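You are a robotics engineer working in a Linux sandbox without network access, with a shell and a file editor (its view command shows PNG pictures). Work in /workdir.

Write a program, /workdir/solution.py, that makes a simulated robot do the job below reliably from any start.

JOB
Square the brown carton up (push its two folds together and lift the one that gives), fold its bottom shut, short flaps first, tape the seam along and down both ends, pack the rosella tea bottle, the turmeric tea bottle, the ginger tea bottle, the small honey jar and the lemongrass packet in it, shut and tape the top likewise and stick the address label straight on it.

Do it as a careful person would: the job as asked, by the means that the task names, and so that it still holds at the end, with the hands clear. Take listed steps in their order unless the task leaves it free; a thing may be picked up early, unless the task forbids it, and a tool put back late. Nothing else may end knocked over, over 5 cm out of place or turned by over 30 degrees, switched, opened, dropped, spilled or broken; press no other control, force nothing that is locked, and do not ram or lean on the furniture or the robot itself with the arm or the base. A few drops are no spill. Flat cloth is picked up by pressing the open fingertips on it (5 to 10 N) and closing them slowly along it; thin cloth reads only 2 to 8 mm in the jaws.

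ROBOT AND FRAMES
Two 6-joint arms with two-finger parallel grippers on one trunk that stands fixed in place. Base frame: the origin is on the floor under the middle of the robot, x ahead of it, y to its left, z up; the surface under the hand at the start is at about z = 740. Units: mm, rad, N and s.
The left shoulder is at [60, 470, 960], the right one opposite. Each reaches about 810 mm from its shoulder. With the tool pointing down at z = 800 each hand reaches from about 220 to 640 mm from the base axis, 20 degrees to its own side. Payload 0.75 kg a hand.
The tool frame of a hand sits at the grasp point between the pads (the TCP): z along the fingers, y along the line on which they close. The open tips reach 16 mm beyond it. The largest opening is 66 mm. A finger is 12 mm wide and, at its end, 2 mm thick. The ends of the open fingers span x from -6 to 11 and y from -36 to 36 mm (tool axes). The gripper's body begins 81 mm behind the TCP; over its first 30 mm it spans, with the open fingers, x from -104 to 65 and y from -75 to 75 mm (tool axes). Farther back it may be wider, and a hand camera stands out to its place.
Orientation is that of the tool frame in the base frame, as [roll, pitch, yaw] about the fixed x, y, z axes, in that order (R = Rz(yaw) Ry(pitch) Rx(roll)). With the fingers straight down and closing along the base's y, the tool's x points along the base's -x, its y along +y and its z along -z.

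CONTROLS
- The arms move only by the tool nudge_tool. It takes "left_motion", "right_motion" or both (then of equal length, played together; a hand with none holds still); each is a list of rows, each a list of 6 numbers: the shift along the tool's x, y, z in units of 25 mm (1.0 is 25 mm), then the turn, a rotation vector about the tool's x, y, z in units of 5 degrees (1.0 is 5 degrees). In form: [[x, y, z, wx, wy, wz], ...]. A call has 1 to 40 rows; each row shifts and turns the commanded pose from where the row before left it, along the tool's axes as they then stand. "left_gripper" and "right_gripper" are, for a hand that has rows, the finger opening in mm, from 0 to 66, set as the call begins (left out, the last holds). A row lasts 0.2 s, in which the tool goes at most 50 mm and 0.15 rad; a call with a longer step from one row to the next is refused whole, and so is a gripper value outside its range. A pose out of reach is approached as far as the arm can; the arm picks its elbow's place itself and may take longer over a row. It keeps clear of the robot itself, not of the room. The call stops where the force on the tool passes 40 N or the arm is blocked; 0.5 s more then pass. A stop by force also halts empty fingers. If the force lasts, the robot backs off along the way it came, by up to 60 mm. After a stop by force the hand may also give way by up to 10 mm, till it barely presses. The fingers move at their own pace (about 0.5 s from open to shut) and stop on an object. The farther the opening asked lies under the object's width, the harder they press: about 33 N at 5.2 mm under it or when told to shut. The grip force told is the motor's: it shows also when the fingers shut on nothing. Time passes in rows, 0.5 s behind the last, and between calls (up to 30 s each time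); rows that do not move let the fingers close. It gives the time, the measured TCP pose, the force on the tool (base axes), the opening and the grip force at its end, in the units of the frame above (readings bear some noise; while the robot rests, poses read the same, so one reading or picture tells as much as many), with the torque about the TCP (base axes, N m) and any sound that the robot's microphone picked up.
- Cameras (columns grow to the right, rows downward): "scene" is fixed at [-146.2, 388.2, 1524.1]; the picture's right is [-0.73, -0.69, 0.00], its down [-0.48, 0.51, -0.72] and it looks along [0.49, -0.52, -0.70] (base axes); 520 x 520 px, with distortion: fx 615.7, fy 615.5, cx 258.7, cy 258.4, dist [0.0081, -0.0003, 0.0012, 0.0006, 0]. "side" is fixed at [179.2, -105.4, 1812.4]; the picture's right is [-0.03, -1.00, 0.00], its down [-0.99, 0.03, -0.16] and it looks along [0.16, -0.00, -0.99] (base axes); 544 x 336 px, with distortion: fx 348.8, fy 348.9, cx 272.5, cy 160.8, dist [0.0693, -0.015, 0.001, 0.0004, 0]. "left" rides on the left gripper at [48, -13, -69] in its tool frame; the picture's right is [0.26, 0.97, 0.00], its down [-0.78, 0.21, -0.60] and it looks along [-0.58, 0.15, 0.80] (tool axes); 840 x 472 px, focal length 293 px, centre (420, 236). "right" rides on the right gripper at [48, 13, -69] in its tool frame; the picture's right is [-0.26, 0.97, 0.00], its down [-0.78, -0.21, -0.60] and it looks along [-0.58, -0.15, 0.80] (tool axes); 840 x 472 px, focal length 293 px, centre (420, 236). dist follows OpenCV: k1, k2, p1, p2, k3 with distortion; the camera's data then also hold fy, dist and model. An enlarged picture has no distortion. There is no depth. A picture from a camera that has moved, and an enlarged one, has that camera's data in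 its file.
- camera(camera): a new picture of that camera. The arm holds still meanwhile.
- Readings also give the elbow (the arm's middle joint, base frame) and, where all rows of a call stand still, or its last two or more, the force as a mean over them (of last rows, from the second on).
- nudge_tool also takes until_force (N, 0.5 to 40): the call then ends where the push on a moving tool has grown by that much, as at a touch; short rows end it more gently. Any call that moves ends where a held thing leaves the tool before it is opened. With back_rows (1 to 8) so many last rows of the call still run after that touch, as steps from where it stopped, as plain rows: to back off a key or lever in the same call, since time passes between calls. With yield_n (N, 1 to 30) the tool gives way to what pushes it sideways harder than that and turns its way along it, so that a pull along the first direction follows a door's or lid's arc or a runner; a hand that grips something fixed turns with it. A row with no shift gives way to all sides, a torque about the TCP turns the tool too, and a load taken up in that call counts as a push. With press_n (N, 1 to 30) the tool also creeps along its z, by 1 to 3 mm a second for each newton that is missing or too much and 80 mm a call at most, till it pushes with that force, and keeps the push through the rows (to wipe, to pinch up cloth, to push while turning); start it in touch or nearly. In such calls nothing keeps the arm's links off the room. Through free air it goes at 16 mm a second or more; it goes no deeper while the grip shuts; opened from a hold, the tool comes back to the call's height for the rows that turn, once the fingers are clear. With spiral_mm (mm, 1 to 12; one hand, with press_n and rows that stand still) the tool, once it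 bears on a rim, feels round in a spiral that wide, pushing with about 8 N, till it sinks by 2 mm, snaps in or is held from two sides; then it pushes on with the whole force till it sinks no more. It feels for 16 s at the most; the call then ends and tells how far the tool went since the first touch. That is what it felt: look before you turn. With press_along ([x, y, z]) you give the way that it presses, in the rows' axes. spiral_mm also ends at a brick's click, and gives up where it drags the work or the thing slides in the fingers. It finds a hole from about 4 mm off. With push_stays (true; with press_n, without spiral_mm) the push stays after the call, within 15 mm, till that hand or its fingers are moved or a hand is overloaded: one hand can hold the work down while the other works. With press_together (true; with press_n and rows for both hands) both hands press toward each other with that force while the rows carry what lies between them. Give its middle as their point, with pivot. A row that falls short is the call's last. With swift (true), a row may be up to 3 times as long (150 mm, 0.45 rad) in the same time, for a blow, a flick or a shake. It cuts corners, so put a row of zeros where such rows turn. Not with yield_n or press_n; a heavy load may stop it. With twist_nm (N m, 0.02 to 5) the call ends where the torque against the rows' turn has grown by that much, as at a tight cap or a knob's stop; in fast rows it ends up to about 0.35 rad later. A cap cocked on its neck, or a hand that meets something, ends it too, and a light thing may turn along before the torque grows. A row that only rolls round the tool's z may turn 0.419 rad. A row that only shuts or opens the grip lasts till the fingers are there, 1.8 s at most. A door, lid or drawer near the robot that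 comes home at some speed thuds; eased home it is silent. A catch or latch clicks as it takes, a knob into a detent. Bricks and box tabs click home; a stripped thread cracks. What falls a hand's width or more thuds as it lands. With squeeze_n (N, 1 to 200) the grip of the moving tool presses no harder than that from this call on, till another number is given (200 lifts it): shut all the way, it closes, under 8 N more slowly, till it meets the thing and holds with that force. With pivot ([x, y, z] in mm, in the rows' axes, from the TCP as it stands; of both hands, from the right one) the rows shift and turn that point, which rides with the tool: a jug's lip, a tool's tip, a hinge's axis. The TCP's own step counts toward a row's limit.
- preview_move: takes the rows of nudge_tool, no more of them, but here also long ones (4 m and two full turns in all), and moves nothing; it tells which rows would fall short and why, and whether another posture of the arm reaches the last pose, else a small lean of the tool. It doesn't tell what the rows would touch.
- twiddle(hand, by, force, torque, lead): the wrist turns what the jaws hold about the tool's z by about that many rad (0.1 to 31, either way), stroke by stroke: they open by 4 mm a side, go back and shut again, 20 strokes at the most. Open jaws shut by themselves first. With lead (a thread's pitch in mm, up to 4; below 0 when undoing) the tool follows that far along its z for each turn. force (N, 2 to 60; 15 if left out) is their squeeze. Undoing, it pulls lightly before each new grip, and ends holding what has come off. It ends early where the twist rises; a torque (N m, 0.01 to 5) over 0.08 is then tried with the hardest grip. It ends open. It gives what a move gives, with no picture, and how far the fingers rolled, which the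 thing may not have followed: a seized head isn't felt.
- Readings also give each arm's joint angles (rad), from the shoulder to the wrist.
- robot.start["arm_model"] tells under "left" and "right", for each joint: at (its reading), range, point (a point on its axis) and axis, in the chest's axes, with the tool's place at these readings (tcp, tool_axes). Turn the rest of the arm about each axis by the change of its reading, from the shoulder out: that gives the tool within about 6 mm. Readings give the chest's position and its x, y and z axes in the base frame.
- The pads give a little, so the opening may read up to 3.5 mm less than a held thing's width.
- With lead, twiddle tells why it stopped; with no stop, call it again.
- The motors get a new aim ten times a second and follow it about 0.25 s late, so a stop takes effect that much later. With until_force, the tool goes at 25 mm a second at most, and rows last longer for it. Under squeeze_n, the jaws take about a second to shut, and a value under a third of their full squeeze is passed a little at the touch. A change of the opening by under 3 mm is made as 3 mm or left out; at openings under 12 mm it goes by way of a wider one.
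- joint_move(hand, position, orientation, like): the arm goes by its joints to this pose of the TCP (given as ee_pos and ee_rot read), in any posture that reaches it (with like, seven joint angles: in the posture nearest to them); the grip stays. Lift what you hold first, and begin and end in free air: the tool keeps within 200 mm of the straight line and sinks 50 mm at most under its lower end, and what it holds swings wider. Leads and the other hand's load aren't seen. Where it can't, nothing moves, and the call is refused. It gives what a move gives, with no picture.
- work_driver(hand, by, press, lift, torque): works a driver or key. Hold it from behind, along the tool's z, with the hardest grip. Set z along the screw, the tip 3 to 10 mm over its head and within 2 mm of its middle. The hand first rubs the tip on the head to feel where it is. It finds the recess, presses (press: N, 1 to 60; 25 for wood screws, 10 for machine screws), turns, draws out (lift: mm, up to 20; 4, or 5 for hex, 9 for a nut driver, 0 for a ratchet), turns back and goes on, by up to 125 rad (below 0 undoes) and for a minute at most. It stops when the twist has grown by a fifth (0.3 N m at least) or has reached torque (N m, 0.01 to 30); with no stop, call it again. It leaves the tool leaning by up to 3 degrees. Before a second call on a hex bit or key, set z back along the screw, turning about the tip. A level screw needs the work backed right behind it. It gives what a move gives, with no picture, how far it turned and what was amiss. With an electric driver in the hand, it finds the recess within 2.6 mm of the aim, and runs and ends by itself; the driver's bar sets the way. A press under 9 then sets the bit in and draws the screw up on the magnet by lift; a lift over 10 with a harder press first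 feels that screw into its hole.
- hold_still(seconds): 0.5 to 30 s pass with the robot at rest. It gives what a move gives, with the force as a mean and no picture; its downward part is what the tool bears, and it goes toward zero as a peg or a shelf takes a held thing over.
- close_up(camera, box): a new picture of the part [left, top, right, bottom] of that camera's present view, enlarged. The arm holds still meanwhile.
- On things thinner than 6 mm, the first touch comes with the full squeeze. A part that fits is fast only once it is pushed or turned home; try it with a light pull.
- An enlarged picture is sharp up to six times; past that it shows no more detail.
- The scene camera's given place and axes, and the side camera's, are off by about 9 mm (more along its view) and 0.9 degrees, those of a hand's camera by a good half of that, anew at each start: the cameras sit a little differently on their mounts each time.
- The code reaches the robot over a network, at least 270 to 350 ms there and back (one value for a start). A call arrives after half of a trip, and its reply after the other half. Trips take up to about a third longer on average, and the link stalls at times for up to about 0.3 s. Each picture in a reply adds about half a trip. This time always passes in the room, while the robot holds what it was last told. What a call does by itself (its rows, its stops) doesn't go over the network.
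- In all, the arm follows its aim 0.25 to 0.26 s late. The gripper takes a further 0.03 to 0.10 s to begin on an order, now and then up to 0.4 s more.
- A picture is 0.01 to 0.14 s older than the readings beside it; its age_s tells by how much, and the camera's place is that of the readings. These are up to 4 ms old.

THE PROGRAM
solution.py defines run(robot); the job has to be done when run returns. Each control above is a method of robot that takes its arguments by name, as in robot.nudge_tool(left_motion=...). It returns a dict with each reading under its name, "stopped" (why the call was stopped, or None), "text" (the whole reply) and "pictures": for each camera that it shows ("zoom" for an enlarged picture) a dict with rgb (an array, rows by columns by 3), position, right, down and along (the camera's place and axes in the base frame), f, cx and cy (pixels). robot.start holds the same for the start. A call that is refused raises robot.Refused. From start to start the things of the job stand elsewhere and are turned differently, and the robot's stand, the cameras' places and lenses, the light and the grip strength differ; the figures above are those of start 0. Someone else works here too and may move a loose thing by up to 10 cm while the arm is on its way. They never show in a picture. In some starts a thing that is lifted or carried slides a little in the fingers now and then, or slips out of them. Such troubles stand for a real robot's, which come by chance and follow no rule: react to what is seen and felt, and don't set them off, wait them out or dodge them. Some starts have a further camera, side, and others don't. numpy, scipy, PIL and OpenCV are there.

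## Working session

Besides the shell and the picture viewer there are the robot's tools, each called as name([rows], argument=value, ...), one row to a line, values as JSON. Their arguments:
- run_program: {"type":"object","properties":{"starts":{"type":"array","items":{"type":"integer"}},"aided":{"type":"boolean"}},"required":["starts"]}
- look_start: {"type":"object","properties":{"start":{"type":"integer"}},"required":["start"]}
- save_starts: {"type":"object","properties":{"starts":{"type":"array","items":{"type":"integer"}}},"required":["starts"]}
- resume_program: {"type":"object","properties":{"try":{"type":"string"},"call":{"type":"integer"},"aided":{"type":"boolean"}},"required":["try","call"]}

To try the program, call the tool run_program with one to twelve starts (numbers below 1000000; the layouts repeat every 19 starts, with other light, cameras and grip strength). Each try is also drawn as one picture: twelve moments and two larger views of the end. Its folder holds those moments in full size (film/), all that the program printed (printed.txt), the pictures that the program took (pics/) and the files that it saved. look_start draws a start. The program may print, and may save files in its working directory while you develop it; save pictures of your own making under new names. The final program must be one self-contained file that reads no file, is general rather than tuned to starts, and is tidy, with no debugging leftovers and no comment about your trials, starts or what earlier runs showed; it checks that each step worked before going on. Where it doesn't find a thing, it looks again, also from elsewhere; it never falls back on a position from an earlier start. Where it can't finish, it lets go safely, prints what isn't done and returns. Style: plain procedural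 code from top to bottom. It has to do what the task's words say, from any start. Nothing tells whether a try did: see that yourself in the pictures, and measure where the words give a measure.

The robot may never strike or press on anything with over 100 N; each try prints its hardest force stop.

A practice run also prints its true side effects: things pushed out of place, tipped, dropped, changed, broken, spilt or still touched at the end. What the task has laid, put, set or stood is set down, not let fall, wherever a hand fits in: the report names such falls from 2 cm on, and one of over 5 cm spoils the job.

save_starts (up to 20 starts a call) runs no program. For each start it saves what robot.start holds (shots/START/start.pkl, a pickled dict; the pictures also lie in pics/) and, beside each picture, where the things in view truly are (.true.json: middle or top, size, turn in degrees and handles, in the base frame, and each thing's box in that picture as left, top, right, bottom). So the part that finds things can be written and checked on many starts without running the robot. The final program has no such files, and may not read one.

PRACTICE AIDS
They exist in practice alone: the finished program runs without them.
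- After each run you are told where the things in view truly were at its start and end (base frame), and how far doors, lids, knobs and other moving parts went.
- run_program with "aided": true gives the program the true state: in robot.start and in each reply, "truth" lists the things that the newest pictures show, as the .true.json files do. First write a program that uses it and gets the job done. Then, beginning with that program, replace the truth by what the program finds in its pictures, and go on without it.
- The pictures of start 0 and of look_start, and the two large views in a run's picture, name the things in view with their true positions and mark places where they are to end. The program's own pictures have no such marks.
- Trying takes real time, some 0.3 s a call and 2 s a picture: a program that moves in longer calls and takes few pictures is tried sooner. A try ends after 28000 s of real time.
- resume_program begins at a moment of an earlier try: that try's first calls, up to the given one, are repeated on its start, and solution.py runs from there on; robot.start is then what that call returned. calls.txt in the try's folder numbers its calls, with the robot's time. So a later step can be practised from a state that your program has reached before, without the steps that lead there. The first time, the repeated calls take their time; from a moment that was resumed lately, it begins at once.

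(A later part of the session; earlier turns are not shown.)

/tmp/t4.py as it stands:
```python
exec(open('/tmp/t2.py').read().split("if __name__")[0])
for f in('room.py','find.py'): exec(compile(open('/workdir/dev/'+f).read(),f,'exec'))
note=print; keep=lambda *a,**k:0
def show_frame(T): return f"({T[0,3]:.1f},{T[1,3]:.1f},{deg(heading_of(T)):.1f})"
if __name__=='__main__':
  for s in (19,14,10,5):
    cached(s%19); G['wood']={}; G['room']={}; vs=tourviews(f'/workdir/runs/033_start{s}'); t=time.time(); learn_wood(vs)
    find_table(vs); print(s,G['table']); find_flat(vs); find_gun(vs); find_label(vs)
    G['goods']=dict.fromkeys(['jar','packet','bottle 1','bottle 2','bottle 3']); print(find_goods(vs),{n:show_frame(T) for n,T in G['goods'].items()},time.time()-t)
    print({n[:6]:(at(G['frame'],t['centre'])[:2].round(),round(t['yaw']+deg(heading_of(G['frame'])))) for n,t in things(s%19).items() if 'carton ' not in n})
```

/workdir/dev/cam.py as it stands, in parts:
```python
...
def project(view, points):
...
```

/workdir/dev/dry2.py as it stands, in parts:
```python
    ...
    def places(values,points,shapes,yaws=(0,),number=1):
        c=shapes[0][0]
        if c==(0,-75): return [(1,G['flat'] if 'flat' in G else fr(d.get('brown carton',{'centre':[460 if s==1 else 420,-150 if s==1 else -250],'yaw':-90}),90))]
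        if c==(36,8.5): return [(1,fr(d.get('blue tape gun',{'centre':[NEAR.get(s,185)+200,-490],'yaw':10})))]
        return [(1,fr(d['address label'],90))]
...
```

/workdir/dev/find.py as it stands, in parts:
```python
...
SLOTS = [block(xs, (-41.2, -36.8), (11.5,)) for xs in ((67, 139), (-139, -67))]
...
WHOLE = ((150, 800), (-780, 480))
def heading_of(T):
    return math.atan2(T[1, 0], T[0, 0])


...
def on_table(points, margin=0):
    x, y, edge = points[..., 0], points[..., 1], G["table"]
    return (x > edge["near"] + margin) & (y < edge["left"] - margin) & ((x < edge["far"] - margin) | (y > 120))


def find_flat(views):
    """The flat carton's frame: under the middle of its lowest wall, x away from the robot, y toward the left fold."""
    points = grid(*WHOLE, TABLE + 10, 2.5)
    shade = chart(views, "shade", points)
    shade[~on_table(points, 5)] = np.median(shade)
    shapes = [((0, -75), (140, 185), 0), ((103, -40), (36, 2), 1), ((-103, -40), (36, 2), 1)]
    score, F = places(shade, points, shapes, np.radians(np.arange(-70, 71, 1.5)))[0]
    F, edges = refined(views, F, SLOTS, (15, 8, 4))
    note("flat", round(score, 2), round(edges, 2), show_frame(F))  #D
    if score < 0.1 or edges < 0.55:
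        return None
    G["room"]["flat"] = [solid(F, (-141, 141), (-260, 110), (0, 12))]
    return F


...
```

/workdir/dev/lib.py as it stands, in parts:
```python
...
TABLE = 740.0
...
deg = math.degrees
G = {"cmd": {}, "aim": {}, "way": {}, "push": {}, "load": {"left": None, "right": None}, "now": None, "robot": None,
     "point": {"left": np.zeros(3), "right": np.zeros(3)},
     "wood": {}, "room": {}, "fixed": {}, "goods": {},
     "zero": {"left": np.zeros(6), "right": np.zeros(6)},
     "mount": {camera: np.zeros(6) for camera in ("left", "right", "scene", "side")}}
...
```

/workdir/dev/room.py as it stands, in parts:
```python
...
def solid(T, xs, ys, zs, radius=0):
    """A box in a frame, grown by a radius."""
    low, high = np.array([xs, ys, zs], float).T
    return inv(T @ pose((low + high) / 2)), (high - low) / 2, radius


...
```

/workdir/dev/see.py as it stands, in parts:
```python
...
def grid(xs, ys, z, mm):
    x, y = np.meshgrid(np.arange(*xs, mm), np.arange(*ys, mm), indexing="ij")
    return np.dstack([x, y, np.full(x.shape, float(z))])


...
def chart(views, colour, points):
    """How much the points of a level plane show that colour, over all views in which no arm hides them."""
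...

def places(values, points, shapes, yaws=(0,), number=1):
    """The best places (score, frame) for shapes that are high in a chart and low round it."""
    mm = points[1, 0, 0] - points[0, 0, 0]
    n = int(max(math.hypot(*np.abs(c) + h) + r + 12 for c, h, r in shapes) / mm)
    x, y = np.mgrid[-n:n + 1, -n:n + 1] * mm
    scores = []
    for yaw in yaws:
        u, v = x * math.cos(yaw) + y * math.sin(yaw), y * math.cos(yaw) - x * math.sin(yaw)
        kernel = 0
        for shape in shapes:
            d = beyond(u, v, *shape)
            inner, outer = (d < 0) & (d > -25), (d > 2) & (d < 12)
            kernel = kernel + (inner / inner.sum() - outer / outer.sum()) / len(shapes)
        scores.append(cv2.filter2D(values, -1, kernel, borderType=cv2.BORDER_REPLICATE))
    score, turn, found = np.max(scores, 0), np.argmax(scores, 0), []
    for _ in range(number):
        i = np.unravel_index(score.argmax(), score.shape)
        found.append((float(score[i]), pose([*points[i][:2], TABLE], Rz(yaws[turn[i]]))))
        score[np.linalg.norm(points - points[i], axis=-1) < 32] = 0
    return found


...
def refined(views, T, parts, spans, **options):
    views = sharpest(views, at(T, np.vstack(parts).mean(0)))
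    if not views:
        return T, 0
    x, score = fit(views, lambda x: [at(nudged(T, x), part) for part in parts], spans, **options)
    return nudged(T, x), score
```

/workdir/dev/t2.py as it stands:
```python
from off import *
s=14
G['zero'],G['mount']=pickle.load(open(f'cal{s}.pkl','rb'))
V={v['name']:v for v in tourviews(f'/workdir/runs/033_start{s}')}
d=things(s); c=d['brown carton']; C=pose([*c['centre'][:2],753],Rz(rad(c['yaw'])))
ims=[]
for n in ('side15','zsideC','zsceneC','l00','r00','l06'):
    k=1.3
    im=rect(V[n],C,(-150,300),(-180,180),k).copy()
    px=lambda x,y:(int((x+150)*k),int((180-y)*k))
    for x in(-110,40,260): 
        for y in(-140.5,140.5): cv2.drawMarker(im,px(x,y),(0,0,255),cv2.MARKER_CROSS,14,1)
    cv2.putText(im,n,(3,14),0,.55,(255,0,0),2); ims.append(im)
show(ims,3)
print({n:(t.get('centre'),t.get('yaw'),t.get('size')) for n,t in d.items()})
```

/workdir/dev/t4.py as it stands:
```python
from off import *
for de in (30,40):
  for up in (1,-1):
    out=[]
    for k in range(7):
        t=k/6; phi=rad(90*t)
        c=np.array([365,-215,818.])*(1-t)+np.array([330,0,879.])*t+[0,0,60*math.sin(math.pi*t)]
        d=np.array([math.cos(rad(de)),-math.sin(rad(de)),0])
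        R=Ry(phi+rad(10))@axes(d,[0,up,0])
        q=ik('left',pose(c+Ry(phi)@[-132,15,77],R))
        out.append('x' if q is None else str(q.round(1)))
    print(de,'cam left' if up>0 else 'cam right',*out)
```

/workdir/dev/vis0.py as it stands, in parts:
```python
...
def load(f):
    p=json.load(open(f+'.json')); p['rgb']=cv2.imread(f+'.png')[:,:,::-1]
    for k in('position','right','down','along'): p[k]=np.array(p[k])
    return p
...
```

```bash
cd /workdir/dev && ./log | cut -c1-330
```

```text
## /workdir/runs/065_start12
calibrated 19351 {'left': array([0. , -0.1, 0. , -0.2, -0.4, 1.1]), 'right': array([-0.8, -0.1, -0.4, 2.5, 0.7, 1.7])}
gun 0.71 0.61 (511,-494,19)
label 0.87 0.63 (563,144,-9)
flat 0.27 0.56 (412,-330,13)
bottle [0.85, 0.85, 0.75, 0.22, 0.21]
jar [0.74, 0.52, 0.15]
packet [0.63, 0.38, 0.34]
frame 0.1 [0.9 -0.1] resid 0.81 {'near': 220, 'left': 475, 'far': 715} gun (array([0.7, -1.5]), -0.3)
 flat off [47.7 -215.4] 1.0
plan 19.5 15.4 (337,-160,-0) (337,-240,-0) 0
transfer jar (364,49,-0) -> (380,60,-0) lift 30 lean 0
last look jar 0.92 [1.5 -1.3] 0.0
took jar #84 t=213 |l [364 48 795] e=[-1 0 -2] F=[1 -2 3] g=49.5
set #88 t=221 |l [378 61 795] e=[-1 0 1] F=[1 -1 6] g=49.5
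 GOODS OFF small [377. 61. 772.] tilt 0 off 3
bottle [0.85, 0.85, 0.81, 0.42, 0.4]
jar [0.7, 0.55, 0.18]
packet [0.65, 0.48, 0.48]
CRASH ['drag(plan[0])', 'mv("right", [C @ tip_at([0, -130, 9], R) for C in drag_path(F, goal)], push=[0, 0, -8], step=6, turn=0.03)', 'move(**{hand: goal}, **options)', 'raise Trouble(f"a move was stopped ({stopped})")', '<run_path>.Trouble: a move was stopped (stopped in row 5 (right hand): the force on the tool passed its limi
END 105 255
## /workdir/runs/065_start3
calibrated 19193 {'left': array([-0.5, 0.2, 0.1, 0.9, 0.1, -2.3]), 'right': array([1. , 0.3, -0.1, -2.1, -0.6, 0.8])}
gun 0.66 0.61 (470,-558,26)
label 0.88 0.61 (570,132,8)
flat 0.37 0.88 (350,-175,16)
bottle [0.91, 0.85, 0.82, 0.4, 0.36]
jar [0.77, 0.47, 0.11]
packet [0.59, 0.31, 0.31]
frame 0.3 [-0.9 0.8] resid 1.25 {'near': 220, 'left': 475, 'far': 665} gun (array([0.6, -1.5]), 0.2)
 flat off [0.4 -0.7] 0.4
plan 19.5 19.7 (337,-180,-0) (337,-240,-0) 0
transfer bottle 1 (310,1,-0) -> (275,90,-0) lift 30 lean 0
last look bottle 1 0.99 [0.1 0.3] 0.0
took bottle 1 #87 t=213 |l [311 -1 843] e=[0 0 -1] F=[2 -4 7] g=28.5
set #91 t=221 |l [277 87 843] e=[1 -1 2] F=[0 0 10] g=28.5
bottle [0.91, 0.79, 0.76, 0.45, 0.36]
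jar [0.73, 0.51, 0.18]
packet [0.57, 0.38, 0.28]
dragged #108 t=251 |r [346 -309 768] e=[5 0 3] F=[8 2 4] g=65.9
flat 0.33 0.83 (325,-179,11)
 flat off [-0.1 -0.5] -0.4
dragged #120 t=273 |r [346 -310 768] e=[5 -1 3] F=[9 3 5] g=65.9
flat 0.33 0.81 (337,-179,4)
 flat off [1.3 -0.7] -0.3
lifted #141 t=308 |l [328 -56 757] e=[0 0 3] F=[6 1 2] g=0.0 |r [354 -433 797] e=[0 2 1] F=[3 -16 -3] g=0.0
 C=[335 -170 742] -85.7/0 lw=16 rw=16
30 #142 t=310 |l [325 -59 757] e=[-4 3 -14] F=[15 -14 -14] g=0.0 |r [352 -429 821] e=[0 2 0] F=[5 -13 -2] g=0.0
 C=[334 -175 742] -85.7/0 lw=26 rw=26
45 #143 t=312 |l [327 -69 758] e=[-3 4 -19] F=[14 -16 -17] g=0.0 |r [348 -423 849] e=[0 2 0] F=[4 -10 0] g=0.0
 C=[334 -187 743] -86.7/1 lw=39 rw=39
60 #144 t=314 |l [329 -84 763] e=[-4 2 -11] F=[5 0 -5] g=0.0 |r [344 -412 878] e=[1 0 1] F=[0 -8 1] g=0.0
 C=[334 -205 747] -87.7/3 lw=57 rw=57
75 #145 t=315 |l [338 -98 775] e=[3 1 3] F=[-4 14 4] g=0.0 |r [340 -391 897] e=[1 0 2] F=[-1 -5 1] g=0.0
 C=[339 -220 754] -89.7/6 lw=76 rw=76
84 #146 t=317 |l [340 -109 766] e=[4 1 3] F=[-5 12 4] g=0.0 |r [337 -375 905] e=[0 1 3] F=[0 -3 1] g=0.0
 C=[340 -231 750] -90.7/5 lw=85 rw=85
88 #147 t=318 |r [337 -353 907] e=[0 2 3] F=[-8 -4 19] g=0.0
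 C=[340 -231 751] -90.7/5 lw=94 rw=94
100 #150 t=324 |r [337 -319 905] e=[0 5 2] F=[-2 -1 17] g=0.0
 C=[340 -231 742] -89.7/0 lw=102 rw=102
115 #151 t=326 |r [337 -280 892] e=[0 6 1] F=[0 3 13] g=0.0
 C=[340 -231 742] -89.7/0 lw=118 rw=118
134 #152 t=329 |r [340 -250 865] e=[3 -4 2] F=[-6 -8 20] g=0.0
 C=[344 -235 742] -91.7/0 lw=135 rw=135
115 #153 t=332 |r [335 -288 888] e=[-1 -2 -3] F=[6 4 -2] g=0.0
 C=[344 -231 742] -91.7/0 lw=116 rw=116
100 #154 t=334 |r [337 -326 900] e=[0 -2 -2] F=[6 2 -3] g=0.0
 C=[344 -231 742] -91.7/0 lw=101 rw=101
88 #155 t=335 |r [337 -355 903] e=[1 0 -1] F=[6 1 -3] g=0.0
 C=[344 -231 742] -91.7/0 lw=89 rw=89
carton 0.48 #165 (277,-238,-1) shear -6 flaps [0 0 0 0] | off [-1.8 0.7 0.1] yaw 0.3 th 83 [0.0, None, 0.0, -0.0]
standing room 25
pinch #172 t=372 |l [213 -192 895] e=[0 -1 0] F=[-1 10 4] g=13.3
 C=[344 -231 742] -91.7/0 lw=82 rw=82
tipped #174 t=378 |l [303 -193 996] e=[-1 0 0] F=[-1 3 -3] g=2.6
 C=[357 -227 801] -92.7/26 lw=81 rw=81
carried #175 t=386 |l [342 -73 1030] e=[0 -1 0] F=[2 -4 -2] g=2.6
 C=[310 -218 886] -22.7/86 bb=-3 lw=80 rw=80
carton 0.55 #180 (352,-156,67) shear -9 flaps [0 0 0 0] | off [0.9 2. 0.5] yaw -1.0 th 80 [0.2, 0.5, 0.0, -0.0]
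carton 0.52 #190 (352,-156,67) shear -8 flaps [2 2 4 0] | off [1.3 1.9 0.5] yaw -1.0 th 80 [0.2, 0.5, 0.0, -0.0]
END 190 401
```

```bash
cd /workdir/dev && cat > kp.py <<'E'
"""load the program's modules and the kept views of a try"""
import sys,pickle,glob,os,time
_M='lib cam cal see room find'.split()+[os.path.basename(f)[:-3] for f in sorted(glob.glob('/workdir/dev/s[0-9].py'))]
for _f in _M: exec(compile(open(f'/workdir/dev/{_f}.py').read(),_f,'exec'))
np.set_printoptions(precision=2,suppress=True,linewidth=200)
def note(*a): print(*[round(float(x),2) if isinstance(x,(float,np.floating)) else x for x in a])
keep=st=cs=audit_goods=audit_carton=lambda *a,**k:0
def show_frame(T): return f"({T[0,3]:.1f},{T[1,3]:.1f},{deg(math.atan2(-T[0,1],T[1,1])):.1f})"
def rdir(run,start): return glob.glob(f'/workdir/runs/{run:03d}_start{start}')[0]
def kept(run,start,tag=None):
    K=pickle.load(open(rdir(run,start)+'/kept.pkl','rb'))
    for k in K: k['dir']=rdir(run,start)
    return [k for k in K if tag is None or k['tag'].startswith(tag)]
def use(k):
    G.update(pickle.loads(pickle.dumps(k['G']))); vs=[]
    for v in k['views']:
        f=glob.glob(k['dir']+'/pics/'+v['file']+'*.png')
        vs.append(dict(v,rgb=cv2.imread(f[0])[:,:,::-1].copy()))
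    return vs
def show(ims,c=3,f='/tmp/a.png'):
    ims=[i if i.dtype==np.uint8 else (np.clip(i,0,1)*255).astype(np.uint8) for i in ims]
    h=max(i.shape[0] for i in ims); w=max(i.shape[1] for i in ims)
    ims=[np.pad(i if i.ndim==3 else np.dstack([i]*3),((0,h-i.shape[0]),(0,w-i.shape[1]),(0,0))) for i in ims]
    c=min(c,len(ims)); ims+=[ims[0]*0]*(-len(ims)%c)
    cv2.imwrite(f,np.vstack([np.hstack(ims[i:i+c]) for i in range(0,len(ims),c)])[:,:,::-1])
def outline(v,parts,col=(0,255,0)):
    im=v['rgb'].copy() if 'im' not in v else v['im']
    for p in parts: cv2.polylines(im,[cv2.convexHull((project(v,p)*8).astype(np.int32))],True,col,1,cv2.LINE_AA,3)
    return im
E
cat > /tmp/t.py <<'E'
exec(open('/workdir/dev/kp.py').read())
ims=[]
for s in (12,3):
    vs=use(kept(65,s,'flat')[0]); pts=grid(*WHOLE,TABLE+10,2.5); sh=chart(vs,'shade',pts); ims+=[sh[::-1,::-1]]
    ims+=[cv2.resize(vs[-1]['rgb'],(420,260))]
show(ims,2)
E
python3 /tmp/t.py
```

```text
Traceback (most recent call last):
  File "/tmp/t.py", line 4, in <module>
    vs=use(kept(65,s,'flat')[0]); pts=grid(*WHOLE,TABLE+10,2.5); sh=chart(vs,'shade',pts); ims+=[sh[::-1,::-1]]
  File "<string>", line 18, in use
IndexError: list index out of range
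```

View /tmp/a.png

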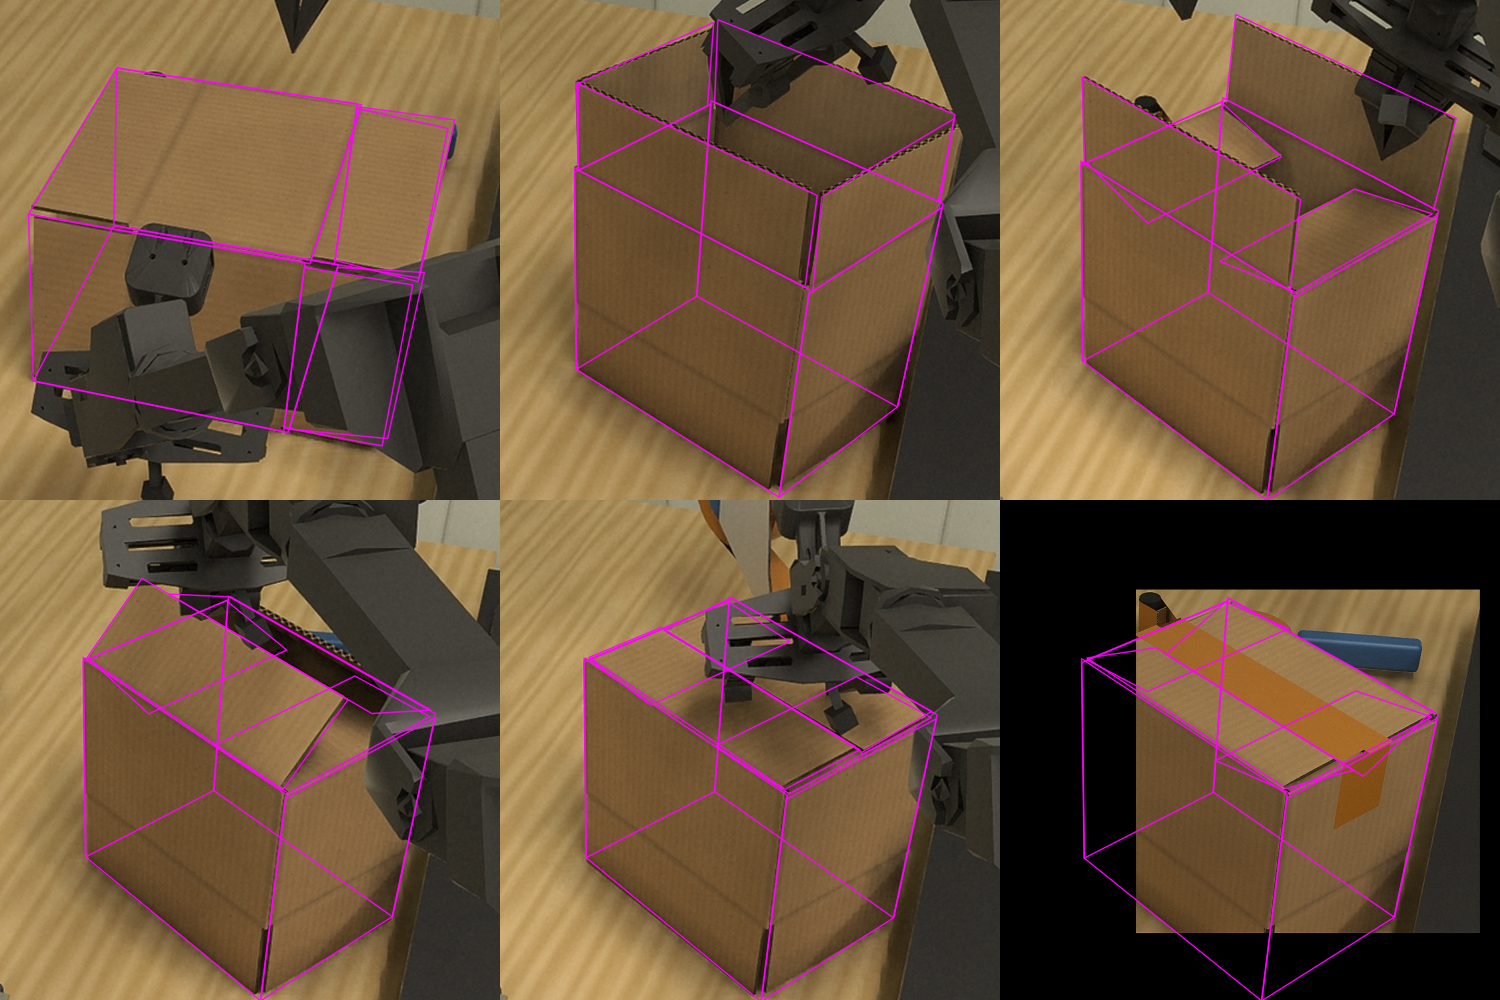

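```bash
cd /workdir/runs/065_start12; ls pics | grep png | tr '\n' ' ' | cut -c1-900; echo; head -8 calls.txt | cut -c1-100; python3 -c "
import pickle
K=pickle.load(open('kept.pkl','rb')); print([v['file'] for v in K[0]['views']])"; wc -l calls.txt
```

```text
000_left.png 000_right.png 000_scene.png 000_side.png 005_left.png 006_right.png 009_left.png 010_right.png 013_left.png 014_right.png 017_left.png 018_right.png 021_left.png 022_right.png 025_left.png 026_right.png 029_left.png 030_right.png 033_left.png 034_right.png 037_left.png 038_right.png 042_left.png 043_right.png 046_left.png 047_right.png 050_left.png 051_right.png 054_left.png 055_right.png 058_left.png 059_right.png 062_left.png 063_right.png 066_left.png 067_right.png 070_left.png 071_right.png 074_left.png 075_right.png 077_left.png 079_right.png 082_right.png 087_scene.png 088_side.png 089_zoom.png 090_zoom.png 091_left.png 092_right.png 093_zoom.png 094_zoom.png 095_zoom.png 096_zoom.png 104_left.png 120_zoom.png 121_zoom.png 122_left.png 123_right.png 

1 1.6 s joint_move
2 3.3 s joint_move
3 10.2 s nudge_tool
4 10.5 s camera
5 11.1 s camera
6 18.1 s nudge_tool
7 18.5 s camera
8 19.0 s camera
['004_left', '005_right', '007_left', '008_right', '010_left', '011_right', '013_left', '014_right', '016_left', '017_right', '019_left', '020_right', '022_left', '023_right', '025_left', '026_right', '028_left', '029_right', '032_left', '033_right', '035_left', '036_right', '038_left', '039_right', '041_left', '042_right', '044_left', '045_right', '047_left', '048_right', '050_left', '051_right', '053_left', '054_right', '056_left', '057_right', '059_left', '060_right', '063_right', '067_scene', '068_side', '069_zoom', '070_zoom', '071_left', '072_right', '073_zoom', '074_zoom', '075_zoom', '076_zoom']
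105 calls.txt
```

```bash
cd /workdir/dev && python3 - <<'E'
s=open('kp.py').read()
s=s.replace('''        f=glob.glob(k['dir']+'/pics/'+v['file']+'*.png')
        vs.append(dict(v,rgb=cv2.imread(f[0])[:,:,::-1].copy()))''','''        vs.append(dict(v,rgb=cv2.imread(picfiles(k['dir'])[int(v['file'].split('_')[0])])[:,:,::-1].copy()))''')
s=s.replace('''def use(k):''','''import functools
@functools.lru_cache(None)
def picfiles(d):
    ns=[r['n'] for r in pickle.load(open(d+'/rec.pkl','rb')) if r['name'] in('camera','close_up')]
    fs=sorted(glob.glob(d+'/pics/*.png'),key=lambda f:int(os.path.basename(f).split('_')[0]))
    return dict(zip(ns[::-1],fs[::-1]))
def use(k):''')
open('kp.py','w').write(s)
E
python3 /tmp/t.py && echo ok
```

```text
ok
```

View /tmp/a.png

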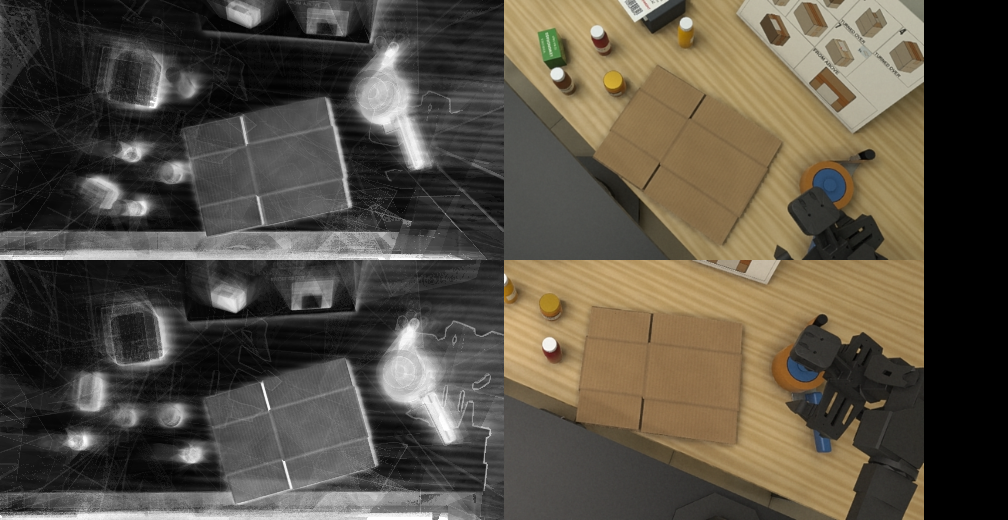

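```bash
cd /workdir/dev && cat > /tmp/t.py <<'E'
exec(open('/workdir/dev/kp.py').read())
for s in (12,3):
  for k in kept(65,s,'flat'):
    vs=use(k); pts=grid(*WHOLE,TABLE+10,2.5); sh=chart(vs,'shade',pts); sh[~on_table(pts,5)]=np.median(sh)
    c=k['truth'].get('brown carton')
    for name,shapes,clip in (('rect',[((0,-75),(140,185),0)],1),('rect.45',[((0,-75),(140,185),0)],.45),('all.45',[((0,-75),(140,185),0)]*3+[((103,-40),(36,2),1),((-103,-40),(36,2),1)],.55)):
        r=places(np.minimum(sh,clip),pts,shapes,np.radians(np.arange(-70,71,1.5)),8)
        far=[x for x in r if np.linalg.norm(x[1][:3,3]-r[0][1][:3,3])>50]
        print(s,name,round(r[0][0],2),show_frame(r[0][1]),far and (round(far[0][0],2),show_frame(far[0][1])),c and (c['centre'],c['yaw']+90))
E
python3 /tmp/t.py
```

```text
12 rect 0.16 (367.5,-127.5,11.0) (0.13, '(542.5,-550.0,42.5)') (array([ 363., -114.,  742.]), 12.0)
12 rect.45 0.14 (367.5,-127.5,11.0) (0.08, '(355.0,-55.0,9.5)') (array([ 363., -114.,  742.]), 12.0)
12 all.45 0.14 (365.0,-115.0,11.0) (0.14, '(407.5,-330.0,12.5)') (array([ 363., -114.,  742.]), 12.0)
3 rect 0.16 (355.0,-187.5,14.0) (0.14, '(542.5,-605.0,-35.5)') (array([ 349., -175.,  742.]), 15.0)
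3 rect.45 0.14 (360.0,-185.0,14.0) (0.1, '(422.5,-290.0,-70.0)') (array([ 349., -175.,  742.]), 15.0)
3 all.45 0.13 (350.0,-175.0,15.5) (0.12, '(407.5,-387.5,15.5)') (array([ 349., -175.,  742.]), 15.0)
3 rect 0.17 (547.5,-610.0,-38.5) (0.17, '(335.0,-187.5,9.5)') (array([ 324.6, -178.7,  742. ]), 11.299999999999997)
3 rect.45 0.14 (332.5,-187.5,11.0) (0.08, '(497.5,-607.5,50.0)') (array([ 324.6, -178.7,  742. ]), 11.299999999999997)
3 all.45 0.14 (365.0,-397.5,11.0) (0.12, '(330.0,-177.5,11.0)') (array([ 324.6, -178.7,  742. ]), 11.299999999999997)
3 rect 0.19 (347.5,-187.5,5.0) (0.18, '(680.0,112.5,8.0)') (array([ 335.6, -178.6,  742. ]), 4.299999999999997)
3 rect.45 0.16 (347.5,-187.5,5.0) (0.09, '(545.0,-602.5,-44.5)') (array([ 335.6, -178.6,  742. ]), 4.299999999999997)
3 all.45 0.14 (362.5,-400.0,5.0) (0.14, '(350.0,-177.5,3.5)') (array([ 335.6, -178.6,  742. ]), 4.299999999999997)
```

```bash
cd /workdir/dev && python3 - <<'E'
s=open('see.py').read()
s=s.replace('''def places(values, points, shapes, yaws=(0,), number=1):''','''def places(values, points, shapes, yaws=(0,), number=1, allowed=True):''')
s=s.replace('''np.max(scores, 0), np.argmax(scores, 0), []''','''np.max(scores, 0) * allowed, np.argmax(scores, 0), []''')
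open('see.py','w').write(s)
s=open('find.py').read()
a=s.index('    shapes = [((0, -75), (140, 185), 0)'); b=s.index('    G["room"]["flat"] = [solid(F')
s=s[:a]+'''    shapes, found = [((0, -75), (140, 185), 0), ((103, -40), (36, 2), 1), ((-103, -40), (36, 2), 1)], []
    for _, rough in places(np.minimum(shade, 0.45), points, shapes[:1], np.radians(np.arange(-70, 71, 2)), 3):
        near = np.linalg.norm(points - rough[:3, 3], axis=-1) < 30
        _, F = places(shade, points, shapes, heading_of(rough) + np.radians(np.arange(-5, 5.1)), allowed=near)[0]
        found.append(refined(views, F, SLOTS, (15, 8, 4)))
    F, edges = max(found, key=lambda f: f[1])
    note("flat", [round(f[1], 2) for f in found], show_frame(F))  #D
    if edges < 0.66:
        return None
'''+s[b:]
open('find.py','w').write(s)
E
cat > /tmp/t.py <<'E'
exec(open('/workdir/dev/kp.py').read())
for s in (12,3):
  for k in kept(65,s,'flat'):
    vs=use(k); c=k['truth'].get('brown carton'); t=time.time(); find_flat(vs); print(c and (c['centre'],c['yaw']+90),time.time()-t)
E
python3 /tmp/t.py; python3 /tmp/t4.py | grep -E "^flat|brown" | cut -c1-100
```

```text
flat [np.float32(0.77), np.float32(0.77), np.float32(0.46)] (365.1,-114.2,11.8)
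(array([ 363., -114.,  742.]), 12.0) 2.421412944793701
flat [np.float32(0.87), np.float32(0.13), np.float32(0.87)] (349.0,-175.6,15.7)
(array([ 349., -175.,  742.]), 15.0) 2.3592236042022705
flat [np.float32(0.83), np.float32(0.55), np.float32(0.52)] (324.6,-179.2,10.9)
(array([ 324.6, -178.7,  742. ]), 11.299999999999997) 1.0918257236480713
flat [np.float32(0.81), np.float32(0.81), np.float32(0.81)] (336.7,-179.1,4.0)
(array([ 335.6, -178.6,  742. ]), 4.299999999999997) 1.0818850994110107
flat [np.float32(0.8), np.float32(0.8), np.float32(0.17)] (364.3,-168.5,1.1)
{'brown ': (array([ 364., -167.]), -89), 'rosell': (array([429., 190.]), -142), 'turmer': (array([26
flat [np.float32(0.84), np.float32(0.84), np.float32(0.38)] (367.5,-76.4,0.3)
{'brown ': (array([366., -76.]), -89), 'rosell': (array([419., 278.]), 114), 'turmer': (array([247.,
flat [np.float32(0.81), np.float32(0.81), np.float32(0.26)] (461.0,-225.1,33.1)
{'brown ': (array([ 462., -215.]), -56), 'rosell': (array([312., -19.]), -84), 'turmer': (array([407
flat [np.float32(0.83), np.float32(0.24), np.float32(0.83)] (297.8,-239.5,-2.8)
{'brown ': (array([ 303., -240.]), -93), 'rosell': (array([306.,  74.]), 113), 'turmer': (array([214
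```

```bash
cd /workdir/dev && cat fl.py e26.py gun.py e29.py
```

```text
def BOX(rim=947):
    """frame at the middle of the rim, y along the seam"""
    t=truth('brown carton'); th=rad(ang('left wall') or ang('right wall') or 90)
    R=Rz(rad(t['yaw']+90)); c=np.array(t['centre'])+R@[76,-75*math.cos(th),0]
    return pose([c[0],c[1],rim],R)
def edge_on(out,lean,side):
    """hand leaning toward out (its closing axis in that plane), the camera toward side"""
    return axes(-Z*math.cos(lean)-np.asarray(out)*math.sin(lean),side)
def flap_tip(B,out,half,drop,phi,r,R,clear=0,along=0):
    out=np.asarray(out,float)
    d=Z*math.cos(phi)-out*math.sin(phi); n=out*math.cos(phi)+Z*math.sin(phi)
    p=out*half-Z*drop+r*d+(2+clear)*n+along*np.cross(Z,out)
    return B@pose(p-R@[2,0,15],R),-B[:3,:3]@n
def shorts(B,top=127,r=52,F=4):
    R={'left':edge_on(Y,rad(22),-X),'right':edge_on(-Y,rad(14),-X)}
    def go(phis,F,clear=0,up=0,**k):
        P={h:[flap_tip(B,s*Y,111.5,3.5,rad(p),r,R[h],clear) for p in phis] for h,s in HANDS}
        move(**{h:[shifted(p[0],[0,0,up]) for p in P[h]] for h in P},push={h:P[h][-1][1]*F for h in P},**k); st(f's{phis[-1]}'); cs()
    travel(**{h:shifted(flap_tip(B,s*Y,111.5,3.5,0,r,R[h],30)[0],[0,0,50]) for h,s in HANDS},grip=0)
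    go([0],0,25)
    go([0],0,4,step=8)
    go([10,20],F/2,step=6); go([30,45],F,step=6); look('z2',B[:3,3]); go([60,75,90],F,step=6); go([105,115,top],F,step=6)
    look('z3',B[:3,3])
    go([115,100,90,80],0,step=8)
    move(**{h:shifted(G['aim'][h],B[:3,:3]@[0,s*30,0]+[0,s*25,90]) for h,s in HANDS}); look('z4',B[:3,3])
def facing(hand,p,lean,turn=0):
    d=np.asarray(p)-SHOULDER[hand]
    return down(math.atan2(d[1],d[0])+turn,lean)
def longs(B,r=52,F=4):
    R={h:B[:3,:3].T@facing(h,B[:3,3],rad(40)) for h,s in HANDS}
    def go(phis,F,clear=0,**k):
        P={h:[flap_tip(B,s*X,76.8,0,rad(p),r,R[h],clear) for p in phis] for h,s in HANDS}
        move(**{h:[p[0] for p in P[h]] for h in P},push={h:P[h][-1][1]*F for h in P},**k); st(f'l{phis[-1]}'); cs()
    travel(**{h:shifted(flap_tip(B,s*X,76.8,0,0,r,R[h],35)[0],[0,0,55]) for h,s in HANDS},grip=0)
    go([0],0,30)
    go([0],0,4,step=8)
    go([10,20],F*.7,step=6); go([30,45],F,step=6); look('z5',B[:3,3]); go([60,75],F,step=6); go([90],F+2,step=6)
    look('z6',B[:3,3])
    go([75,60,45],0,step=8)
    move(**{h:shifted(G['aim'][h],B[:3,:3]@[s*30,0,50]) for h,s in HANDS}); look('z7',B[:3,3])
def straddle(B,y=20,F=16):
    R=facing('left',B[:3,3],rad(40))
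    def T(z): return pose(at(B,[0,y,z])-R@[4,0,16],R)
    mv('left',T(65),grip=66,rest=2)
    for z,f in ((40,2),(20,F/2),(4,F*.8),(2,F)):
        mv('left',T(z),push=[0,0,-f],step=5); st(f'hold{z}',['left']); cs()
    look('z8',B[:3,3])
def run(robot):
    resume(robot); B=BOX()
    def go(ws,F,**k):
        P={h:[flap_tip(B,s*Y,111.5,3.5,rad(p),r,Ry(rad(14 if s>0 else -8))@edge_on(s*Y,rad(l),s*X),0,8) for p,r,l in ws] for h,s in HANDS}
        move(**{h:[p[0] for p in P[h]] for h in P},push={h:P[h][-1][1]*F for h in P},step=6,**k); st(f's{ws[-1]}'); cs()
    def release():
        go([(110,52,15),(95,52,15)],0); go([(80,52,15),(60,52,15)],0)
    mv('left',shifted(G['aim']['left'],[0,60,10])); swing('left',shifted(flap_tip(B,Y,111.5,3.5,rad(60),52,Ry(rad(8))@edge_on(Y,rad(15),X))[0],[0,30,45]))
    go([(60,52,15)],0)
    go([(90,52,15),(110,52,15),(130,50,12)],4)
    call('hold_still',seconds=25); st(); cs('held')
    release()
    go([(90,52,15),(110,52,15),(130,48,10),(145,44,4)],5); look('z1',B[:3,3])
    go([(130,48,10)],2); release()
    go([(90,52,15),(110,52,15),(130,48,10),(145,44,4),(160,40,0)],6)
    go([(170,40,-1)],8); look('z2',B[:3,3])
    go([(145,44,4),(130,48,10)],2); release()
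    move(**{h:shifted(G['aim'][h],B[:3,:3]@[0,s*30,0]+[0,s*40,60]) for h,s in HANDS}); look('z4',B[:3,3])
NOSE=np.array([153.5,-17,-29.]); ROLLER=np.array([141.5,-50.5,0])
def gunK():
    """true gun frame (x handle->nose, y away from travel) from truth + closing axis"""
    g=truth('tape gun'); y=-tool('right')[:3,1]
    h=at(G['frame'],g['handles'][0]); x=np.array(g['centre'])-h; x=unit(x-(x@y)*y)
    return pose(g['centre'],np.column_stack([x,y,np.cross(x,y)]))
def inhand(tag=''):
    if not truth('tape gun'): return print(tag,'gun unseen')
    D=inv(gunK())@tool('right'); print(tag,'tcp in gun',D[:3,3],'beta %.1f'%deg(math.atan2(-D[2,2],D[0,2])),'roller',at(gunK(),ROLLER)); return D
def pick_gun(beta=50,gx=-64,home=(400,-450)):
    travel(right=pose([380,-470,950],down(0)),grip=66); snap('tmp','right')
    g=truth('tape gun'); yaw=rad(g['yaw'])
    K=pose(g['centre'],Rz(yaw)); R=down(yaw+math.pi); p=at(K,[gx,-17,-4])
    swing('right',pose(p+[0,0,70],R)); mv('right',pose(p,R),step=10); st('at',['right'])
    rel('right',[0,0,0],grip=0,rest=4); st('grip',['right'])
    nose=at(K,NOSE); ax=K[:3,1]
    def T(a,turn=0,up=0):
        q=nose+rotv(ax,rad(a))@(p-nose); q[:2]=p[:2]+(np.array(home)-p[:2])*min(1,a/62)
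        return pose(q+[0,0,up],Rz(turn)@rotv(ax,rad(max(0,a-90+beta)))@R)
    for A in ((10,20,30,90-beta),(50,62)):
        mv('right',[T(a) for a in A],step=12); snap('tmp','right'); st(A[-1],['right']); inhand()
    G['load']['right']=(4.5,Ry(rad(beta))@[0,0,85])
    turn=(rad(240)-yaw)%(2*math.pi)
    if joints('right')[5]*SIGN6>0: turn-=2*math.pi
    mv('right',[T(64,0,30)]+[T(64+26*k/8,turn*k/8,30+8*k) for k in range(1,9)],step=20); snap('tmp','right'); st('up',['right']); G['D']=inhand()
    zoom('zg',at(tool('right'),[50,0,50]),200); snap('g1','right')
SIGN6=-1
def gun_at(B,y,z,psi,x=0):
    K=B@pose([x,y,z],Rx(-rad(psi))@np.column_stack([-Z,-Y,-X]))@pose(-ROLLER)
    return K@G['D']
SEEN=set()
def rs(B,tag):
    snap('tmp','right'); s=f"{tag} F={(B[:3,:3].T@force('right')).round()} g={gap('right'):.0f}"
    if truth('tape gun'):
        K=inv(B)@gunK(); s+=f" roller={at(K,ROLLER)} psi={deg(math.atan2(-K[1,0],-K[2,0])):.0f} side={deg(math.asin(K[0,0])):.1f}"
    s+=f" e={B[:3,:3].T@(at(tool('right'),G['point']['right'])-at(G['aim']['right'],G['point']['right']))}"
    now=G['now']
    for k in now:
        if not k.startswith(("left","right","chest")) and k not in("text","time_s","truth","pictures") and now[k]: s+=f" <{k}: {str(now[k])[:150]}>"
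    print(s)
    for n,t in truth().items():
        if 'tape' in n and 'gun' not in n: print('   ',t)
def roll(B,ws,F=(0,0),tag='',**k):
    mv('right',[gun_at(B,*w) for w in ws],push=B[:3,:3]@[0,F[0],F[1]],**{'step':6,**k}); rs(B,f'{ws[-1]}')
def regauge():
    snap('tmp','right'); D=inhand()
    if D is not None and np.linalg.norm(D[:3,3]-G['D'][:3,3])<30: G['D']=D
    G['point']['right']=at(inv(G['D']),ROLLER)
def side_hold(B,y=-10,F=12):
    R=B[:3,:3]@down(rad(200),rad(40))
    def T(z): return pose(at(B,[52,y,z])-R@[4,0,16],R)
    rel('left',[0,0,0],rest=2); rel('left',[0,20,35],step=10); snap('tmp','side'); cs('left off')
    mv('left',T(30),grip=0); mv('left',T(2),step=5); mv('left',T(2),push=[0,0,-F],rest=3); st('side',['left'])
def roller(B): return at(inv(B)@tool('right'),G['point']['right'])
def both(B,ws,F,hold=14,**k):
    f=B[:3,:3]@[0,F[0],F[1]]
    move(right=[gun_at(B,*w) for w in ws],left=G['aim']['left'],push={'right':f,'left':[-0.7*f[0],-0.7*f[1],-hold]},**{'step':6,**k}); rs(B,f'{ws[-1]} fk={roller(B)}')
def seam(B,N=6):
    both(B,[(-135,-58,-5),(-125,-58,-5)],(0,0),step=4)
    both(B,[(-125,-58,-5)],(N,0),rest=3); wall=roller(B)[1]
    both(B,[(-125,-4,-5)],(N,0),step=5)
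    both(B,[(-121,8,-4)],(N,-1),step=2)
    for y,z in((-114,11),(-107,13),(-100,15),(-95,18)):
        both(B,[(y,z,-2)],(4.5,-4),step=2)
        if roller(B)[1]>wall+24: break
    y=roller(B)[1]
    both(B,[(y+5,13,0)],(0.5,-8),step=8)
    both(B,[(-50,13,0)],(0.5,-8))
    side_hold(B)
    both(B,[(10,13,0)],(0.5,-8)); top=roller(B)[2]
    both(B,[(50,13,25),(90,13,52)],(0.5,-7),turn=0.05)
    for y in (112,120,126,132):
        both(B,[(y,13,52)],(0,-7),step=3)
        if roller(B)[2]<top-5: break
    both(B,[(126,-2,52)],(-2,-4),step=2)
    both(B,[(125,-12,52)],(-N,0),step=3)
    both(B,[(125,-60,52)],(-N,0),step=5)
    both(B,[(125,-60,44)],(-N,0),turn=0.03)
    both(B,[(127,-60,36)],(-5,0),turn=0.03)
    both(B,[(150,-60,36)],(0,0))
def inspect(B,n=''):
    mv('right',[gun_at(B,150,60,25),gun_at(B,-60,80,0,-150)],step=25)
    rel('left',[0,0,0],rest=2); rel('left',[0,30,40],step=10)
    snap('tmp','side'); cs('free')
    snap('i1'+n,'right')
    zoom('i2'+n,at(B,[0,0,0]),140,'side'); travel(left=pose([330,480,950],down(rad(0)))); zoom('i3'+n,at(B,[0,0,-30]),160)
def put_gun(K,beta=50,gx=-64):
    yaw=math.atan2(K[1,0],K[0,0]); R=down(yaw+math.pi); p=at(K,[gx,-17,-4]); nose=at(K,NOSE); ax=K[:3,1]
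    def T(a,up=0): return pose(nose+rotv(ax,rad(a))@(p-nose)+[0,0,up],rotv(ax,rad(max(0,a-90+beta)))@R)
    a,b=joints('right'),ik('right',T(50,40))
    mv('right',[fk('right',a+(b-a)*k/30)[0] for k in range(1,31)]); st('over',['right'])
    mv('right',[T(40,20),T(40,0)],step=8); G['load']['right']=(2,np.zeros(3)); st('nose',['right'])
    mv('right',[T(a) for a in (30,20,10,3)],step=10); G['load']['right']=None; mv('right',T(0),step=3); st('flat',['right'])
    rel('right',[0,0,0],grip=60,rest=3); rel('right',[0,0,110]); snap('tmp','right'); print(truth('tape gun'))
    G['point']['right']=np.zeros(3)
def peek(name,hand,P,eye,heading=None):
    """hand camera at eye looking at P"""
    best=None; C=np.array([48,-13 if hand=='left' else 13,-69.]); A=unit([-0.58,0.15 if hand=='left' else -0.15,0.8]); A=unit(A+[-0.15,0,-0.1])
    d=unit(np.asarray(P,float)-eye)
    for a in range(0,360,15):
        R=rotv(d,rad(a))@Rot.align_vectors([d],[A])[0].as_matrix(); T=pose(np.asarray(eye)-R@C,R); q=ik(hand,T)
        if q is not None and within(q,0.1):
            c=np.abs(q-joints(hand)).sum()+3*abs(q[3])
            if best is None or c<best[0]: best=c,T
    travel(**{hand:best[1]}); return snap(name,hand)
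def run(robot):
    resume(robot); B=pose([335.4,-126,947],Rz(rad(57.9))); N=6
    both(B,[(137,-6,54),(137,-17,54)],(0,0),step=4)
    both(B,[(128,-17,54)],(0,0),step=3)
    both(B,[(128,-15,56)],(-N,0),rest=2)
    both(B,[(128,-50,56)],(-N,0),step=5)
    both(B,[(128,-50,44)],(-N,0),turn=0.03)
    both(B,[(128,-50,36)],(-5,0),turn=0.03)
    both(B,[(150,-50,36)],(0,0))
    mv('right',[gun_at(B,150,60,25),gun_at(B,-60,80,0,-220)],step=25); st()
    rel('left',[0,0,0],rest=2); rel('left',[0,30,60],step=10)
    travel(left=pose([330,480,950],down(rad(0))))
    put_gun(G['frame']@pose([372,-471,769],Rz(rad(10))))
    zoom('i3',at(B,[0,60,-30]),130); cs()
```

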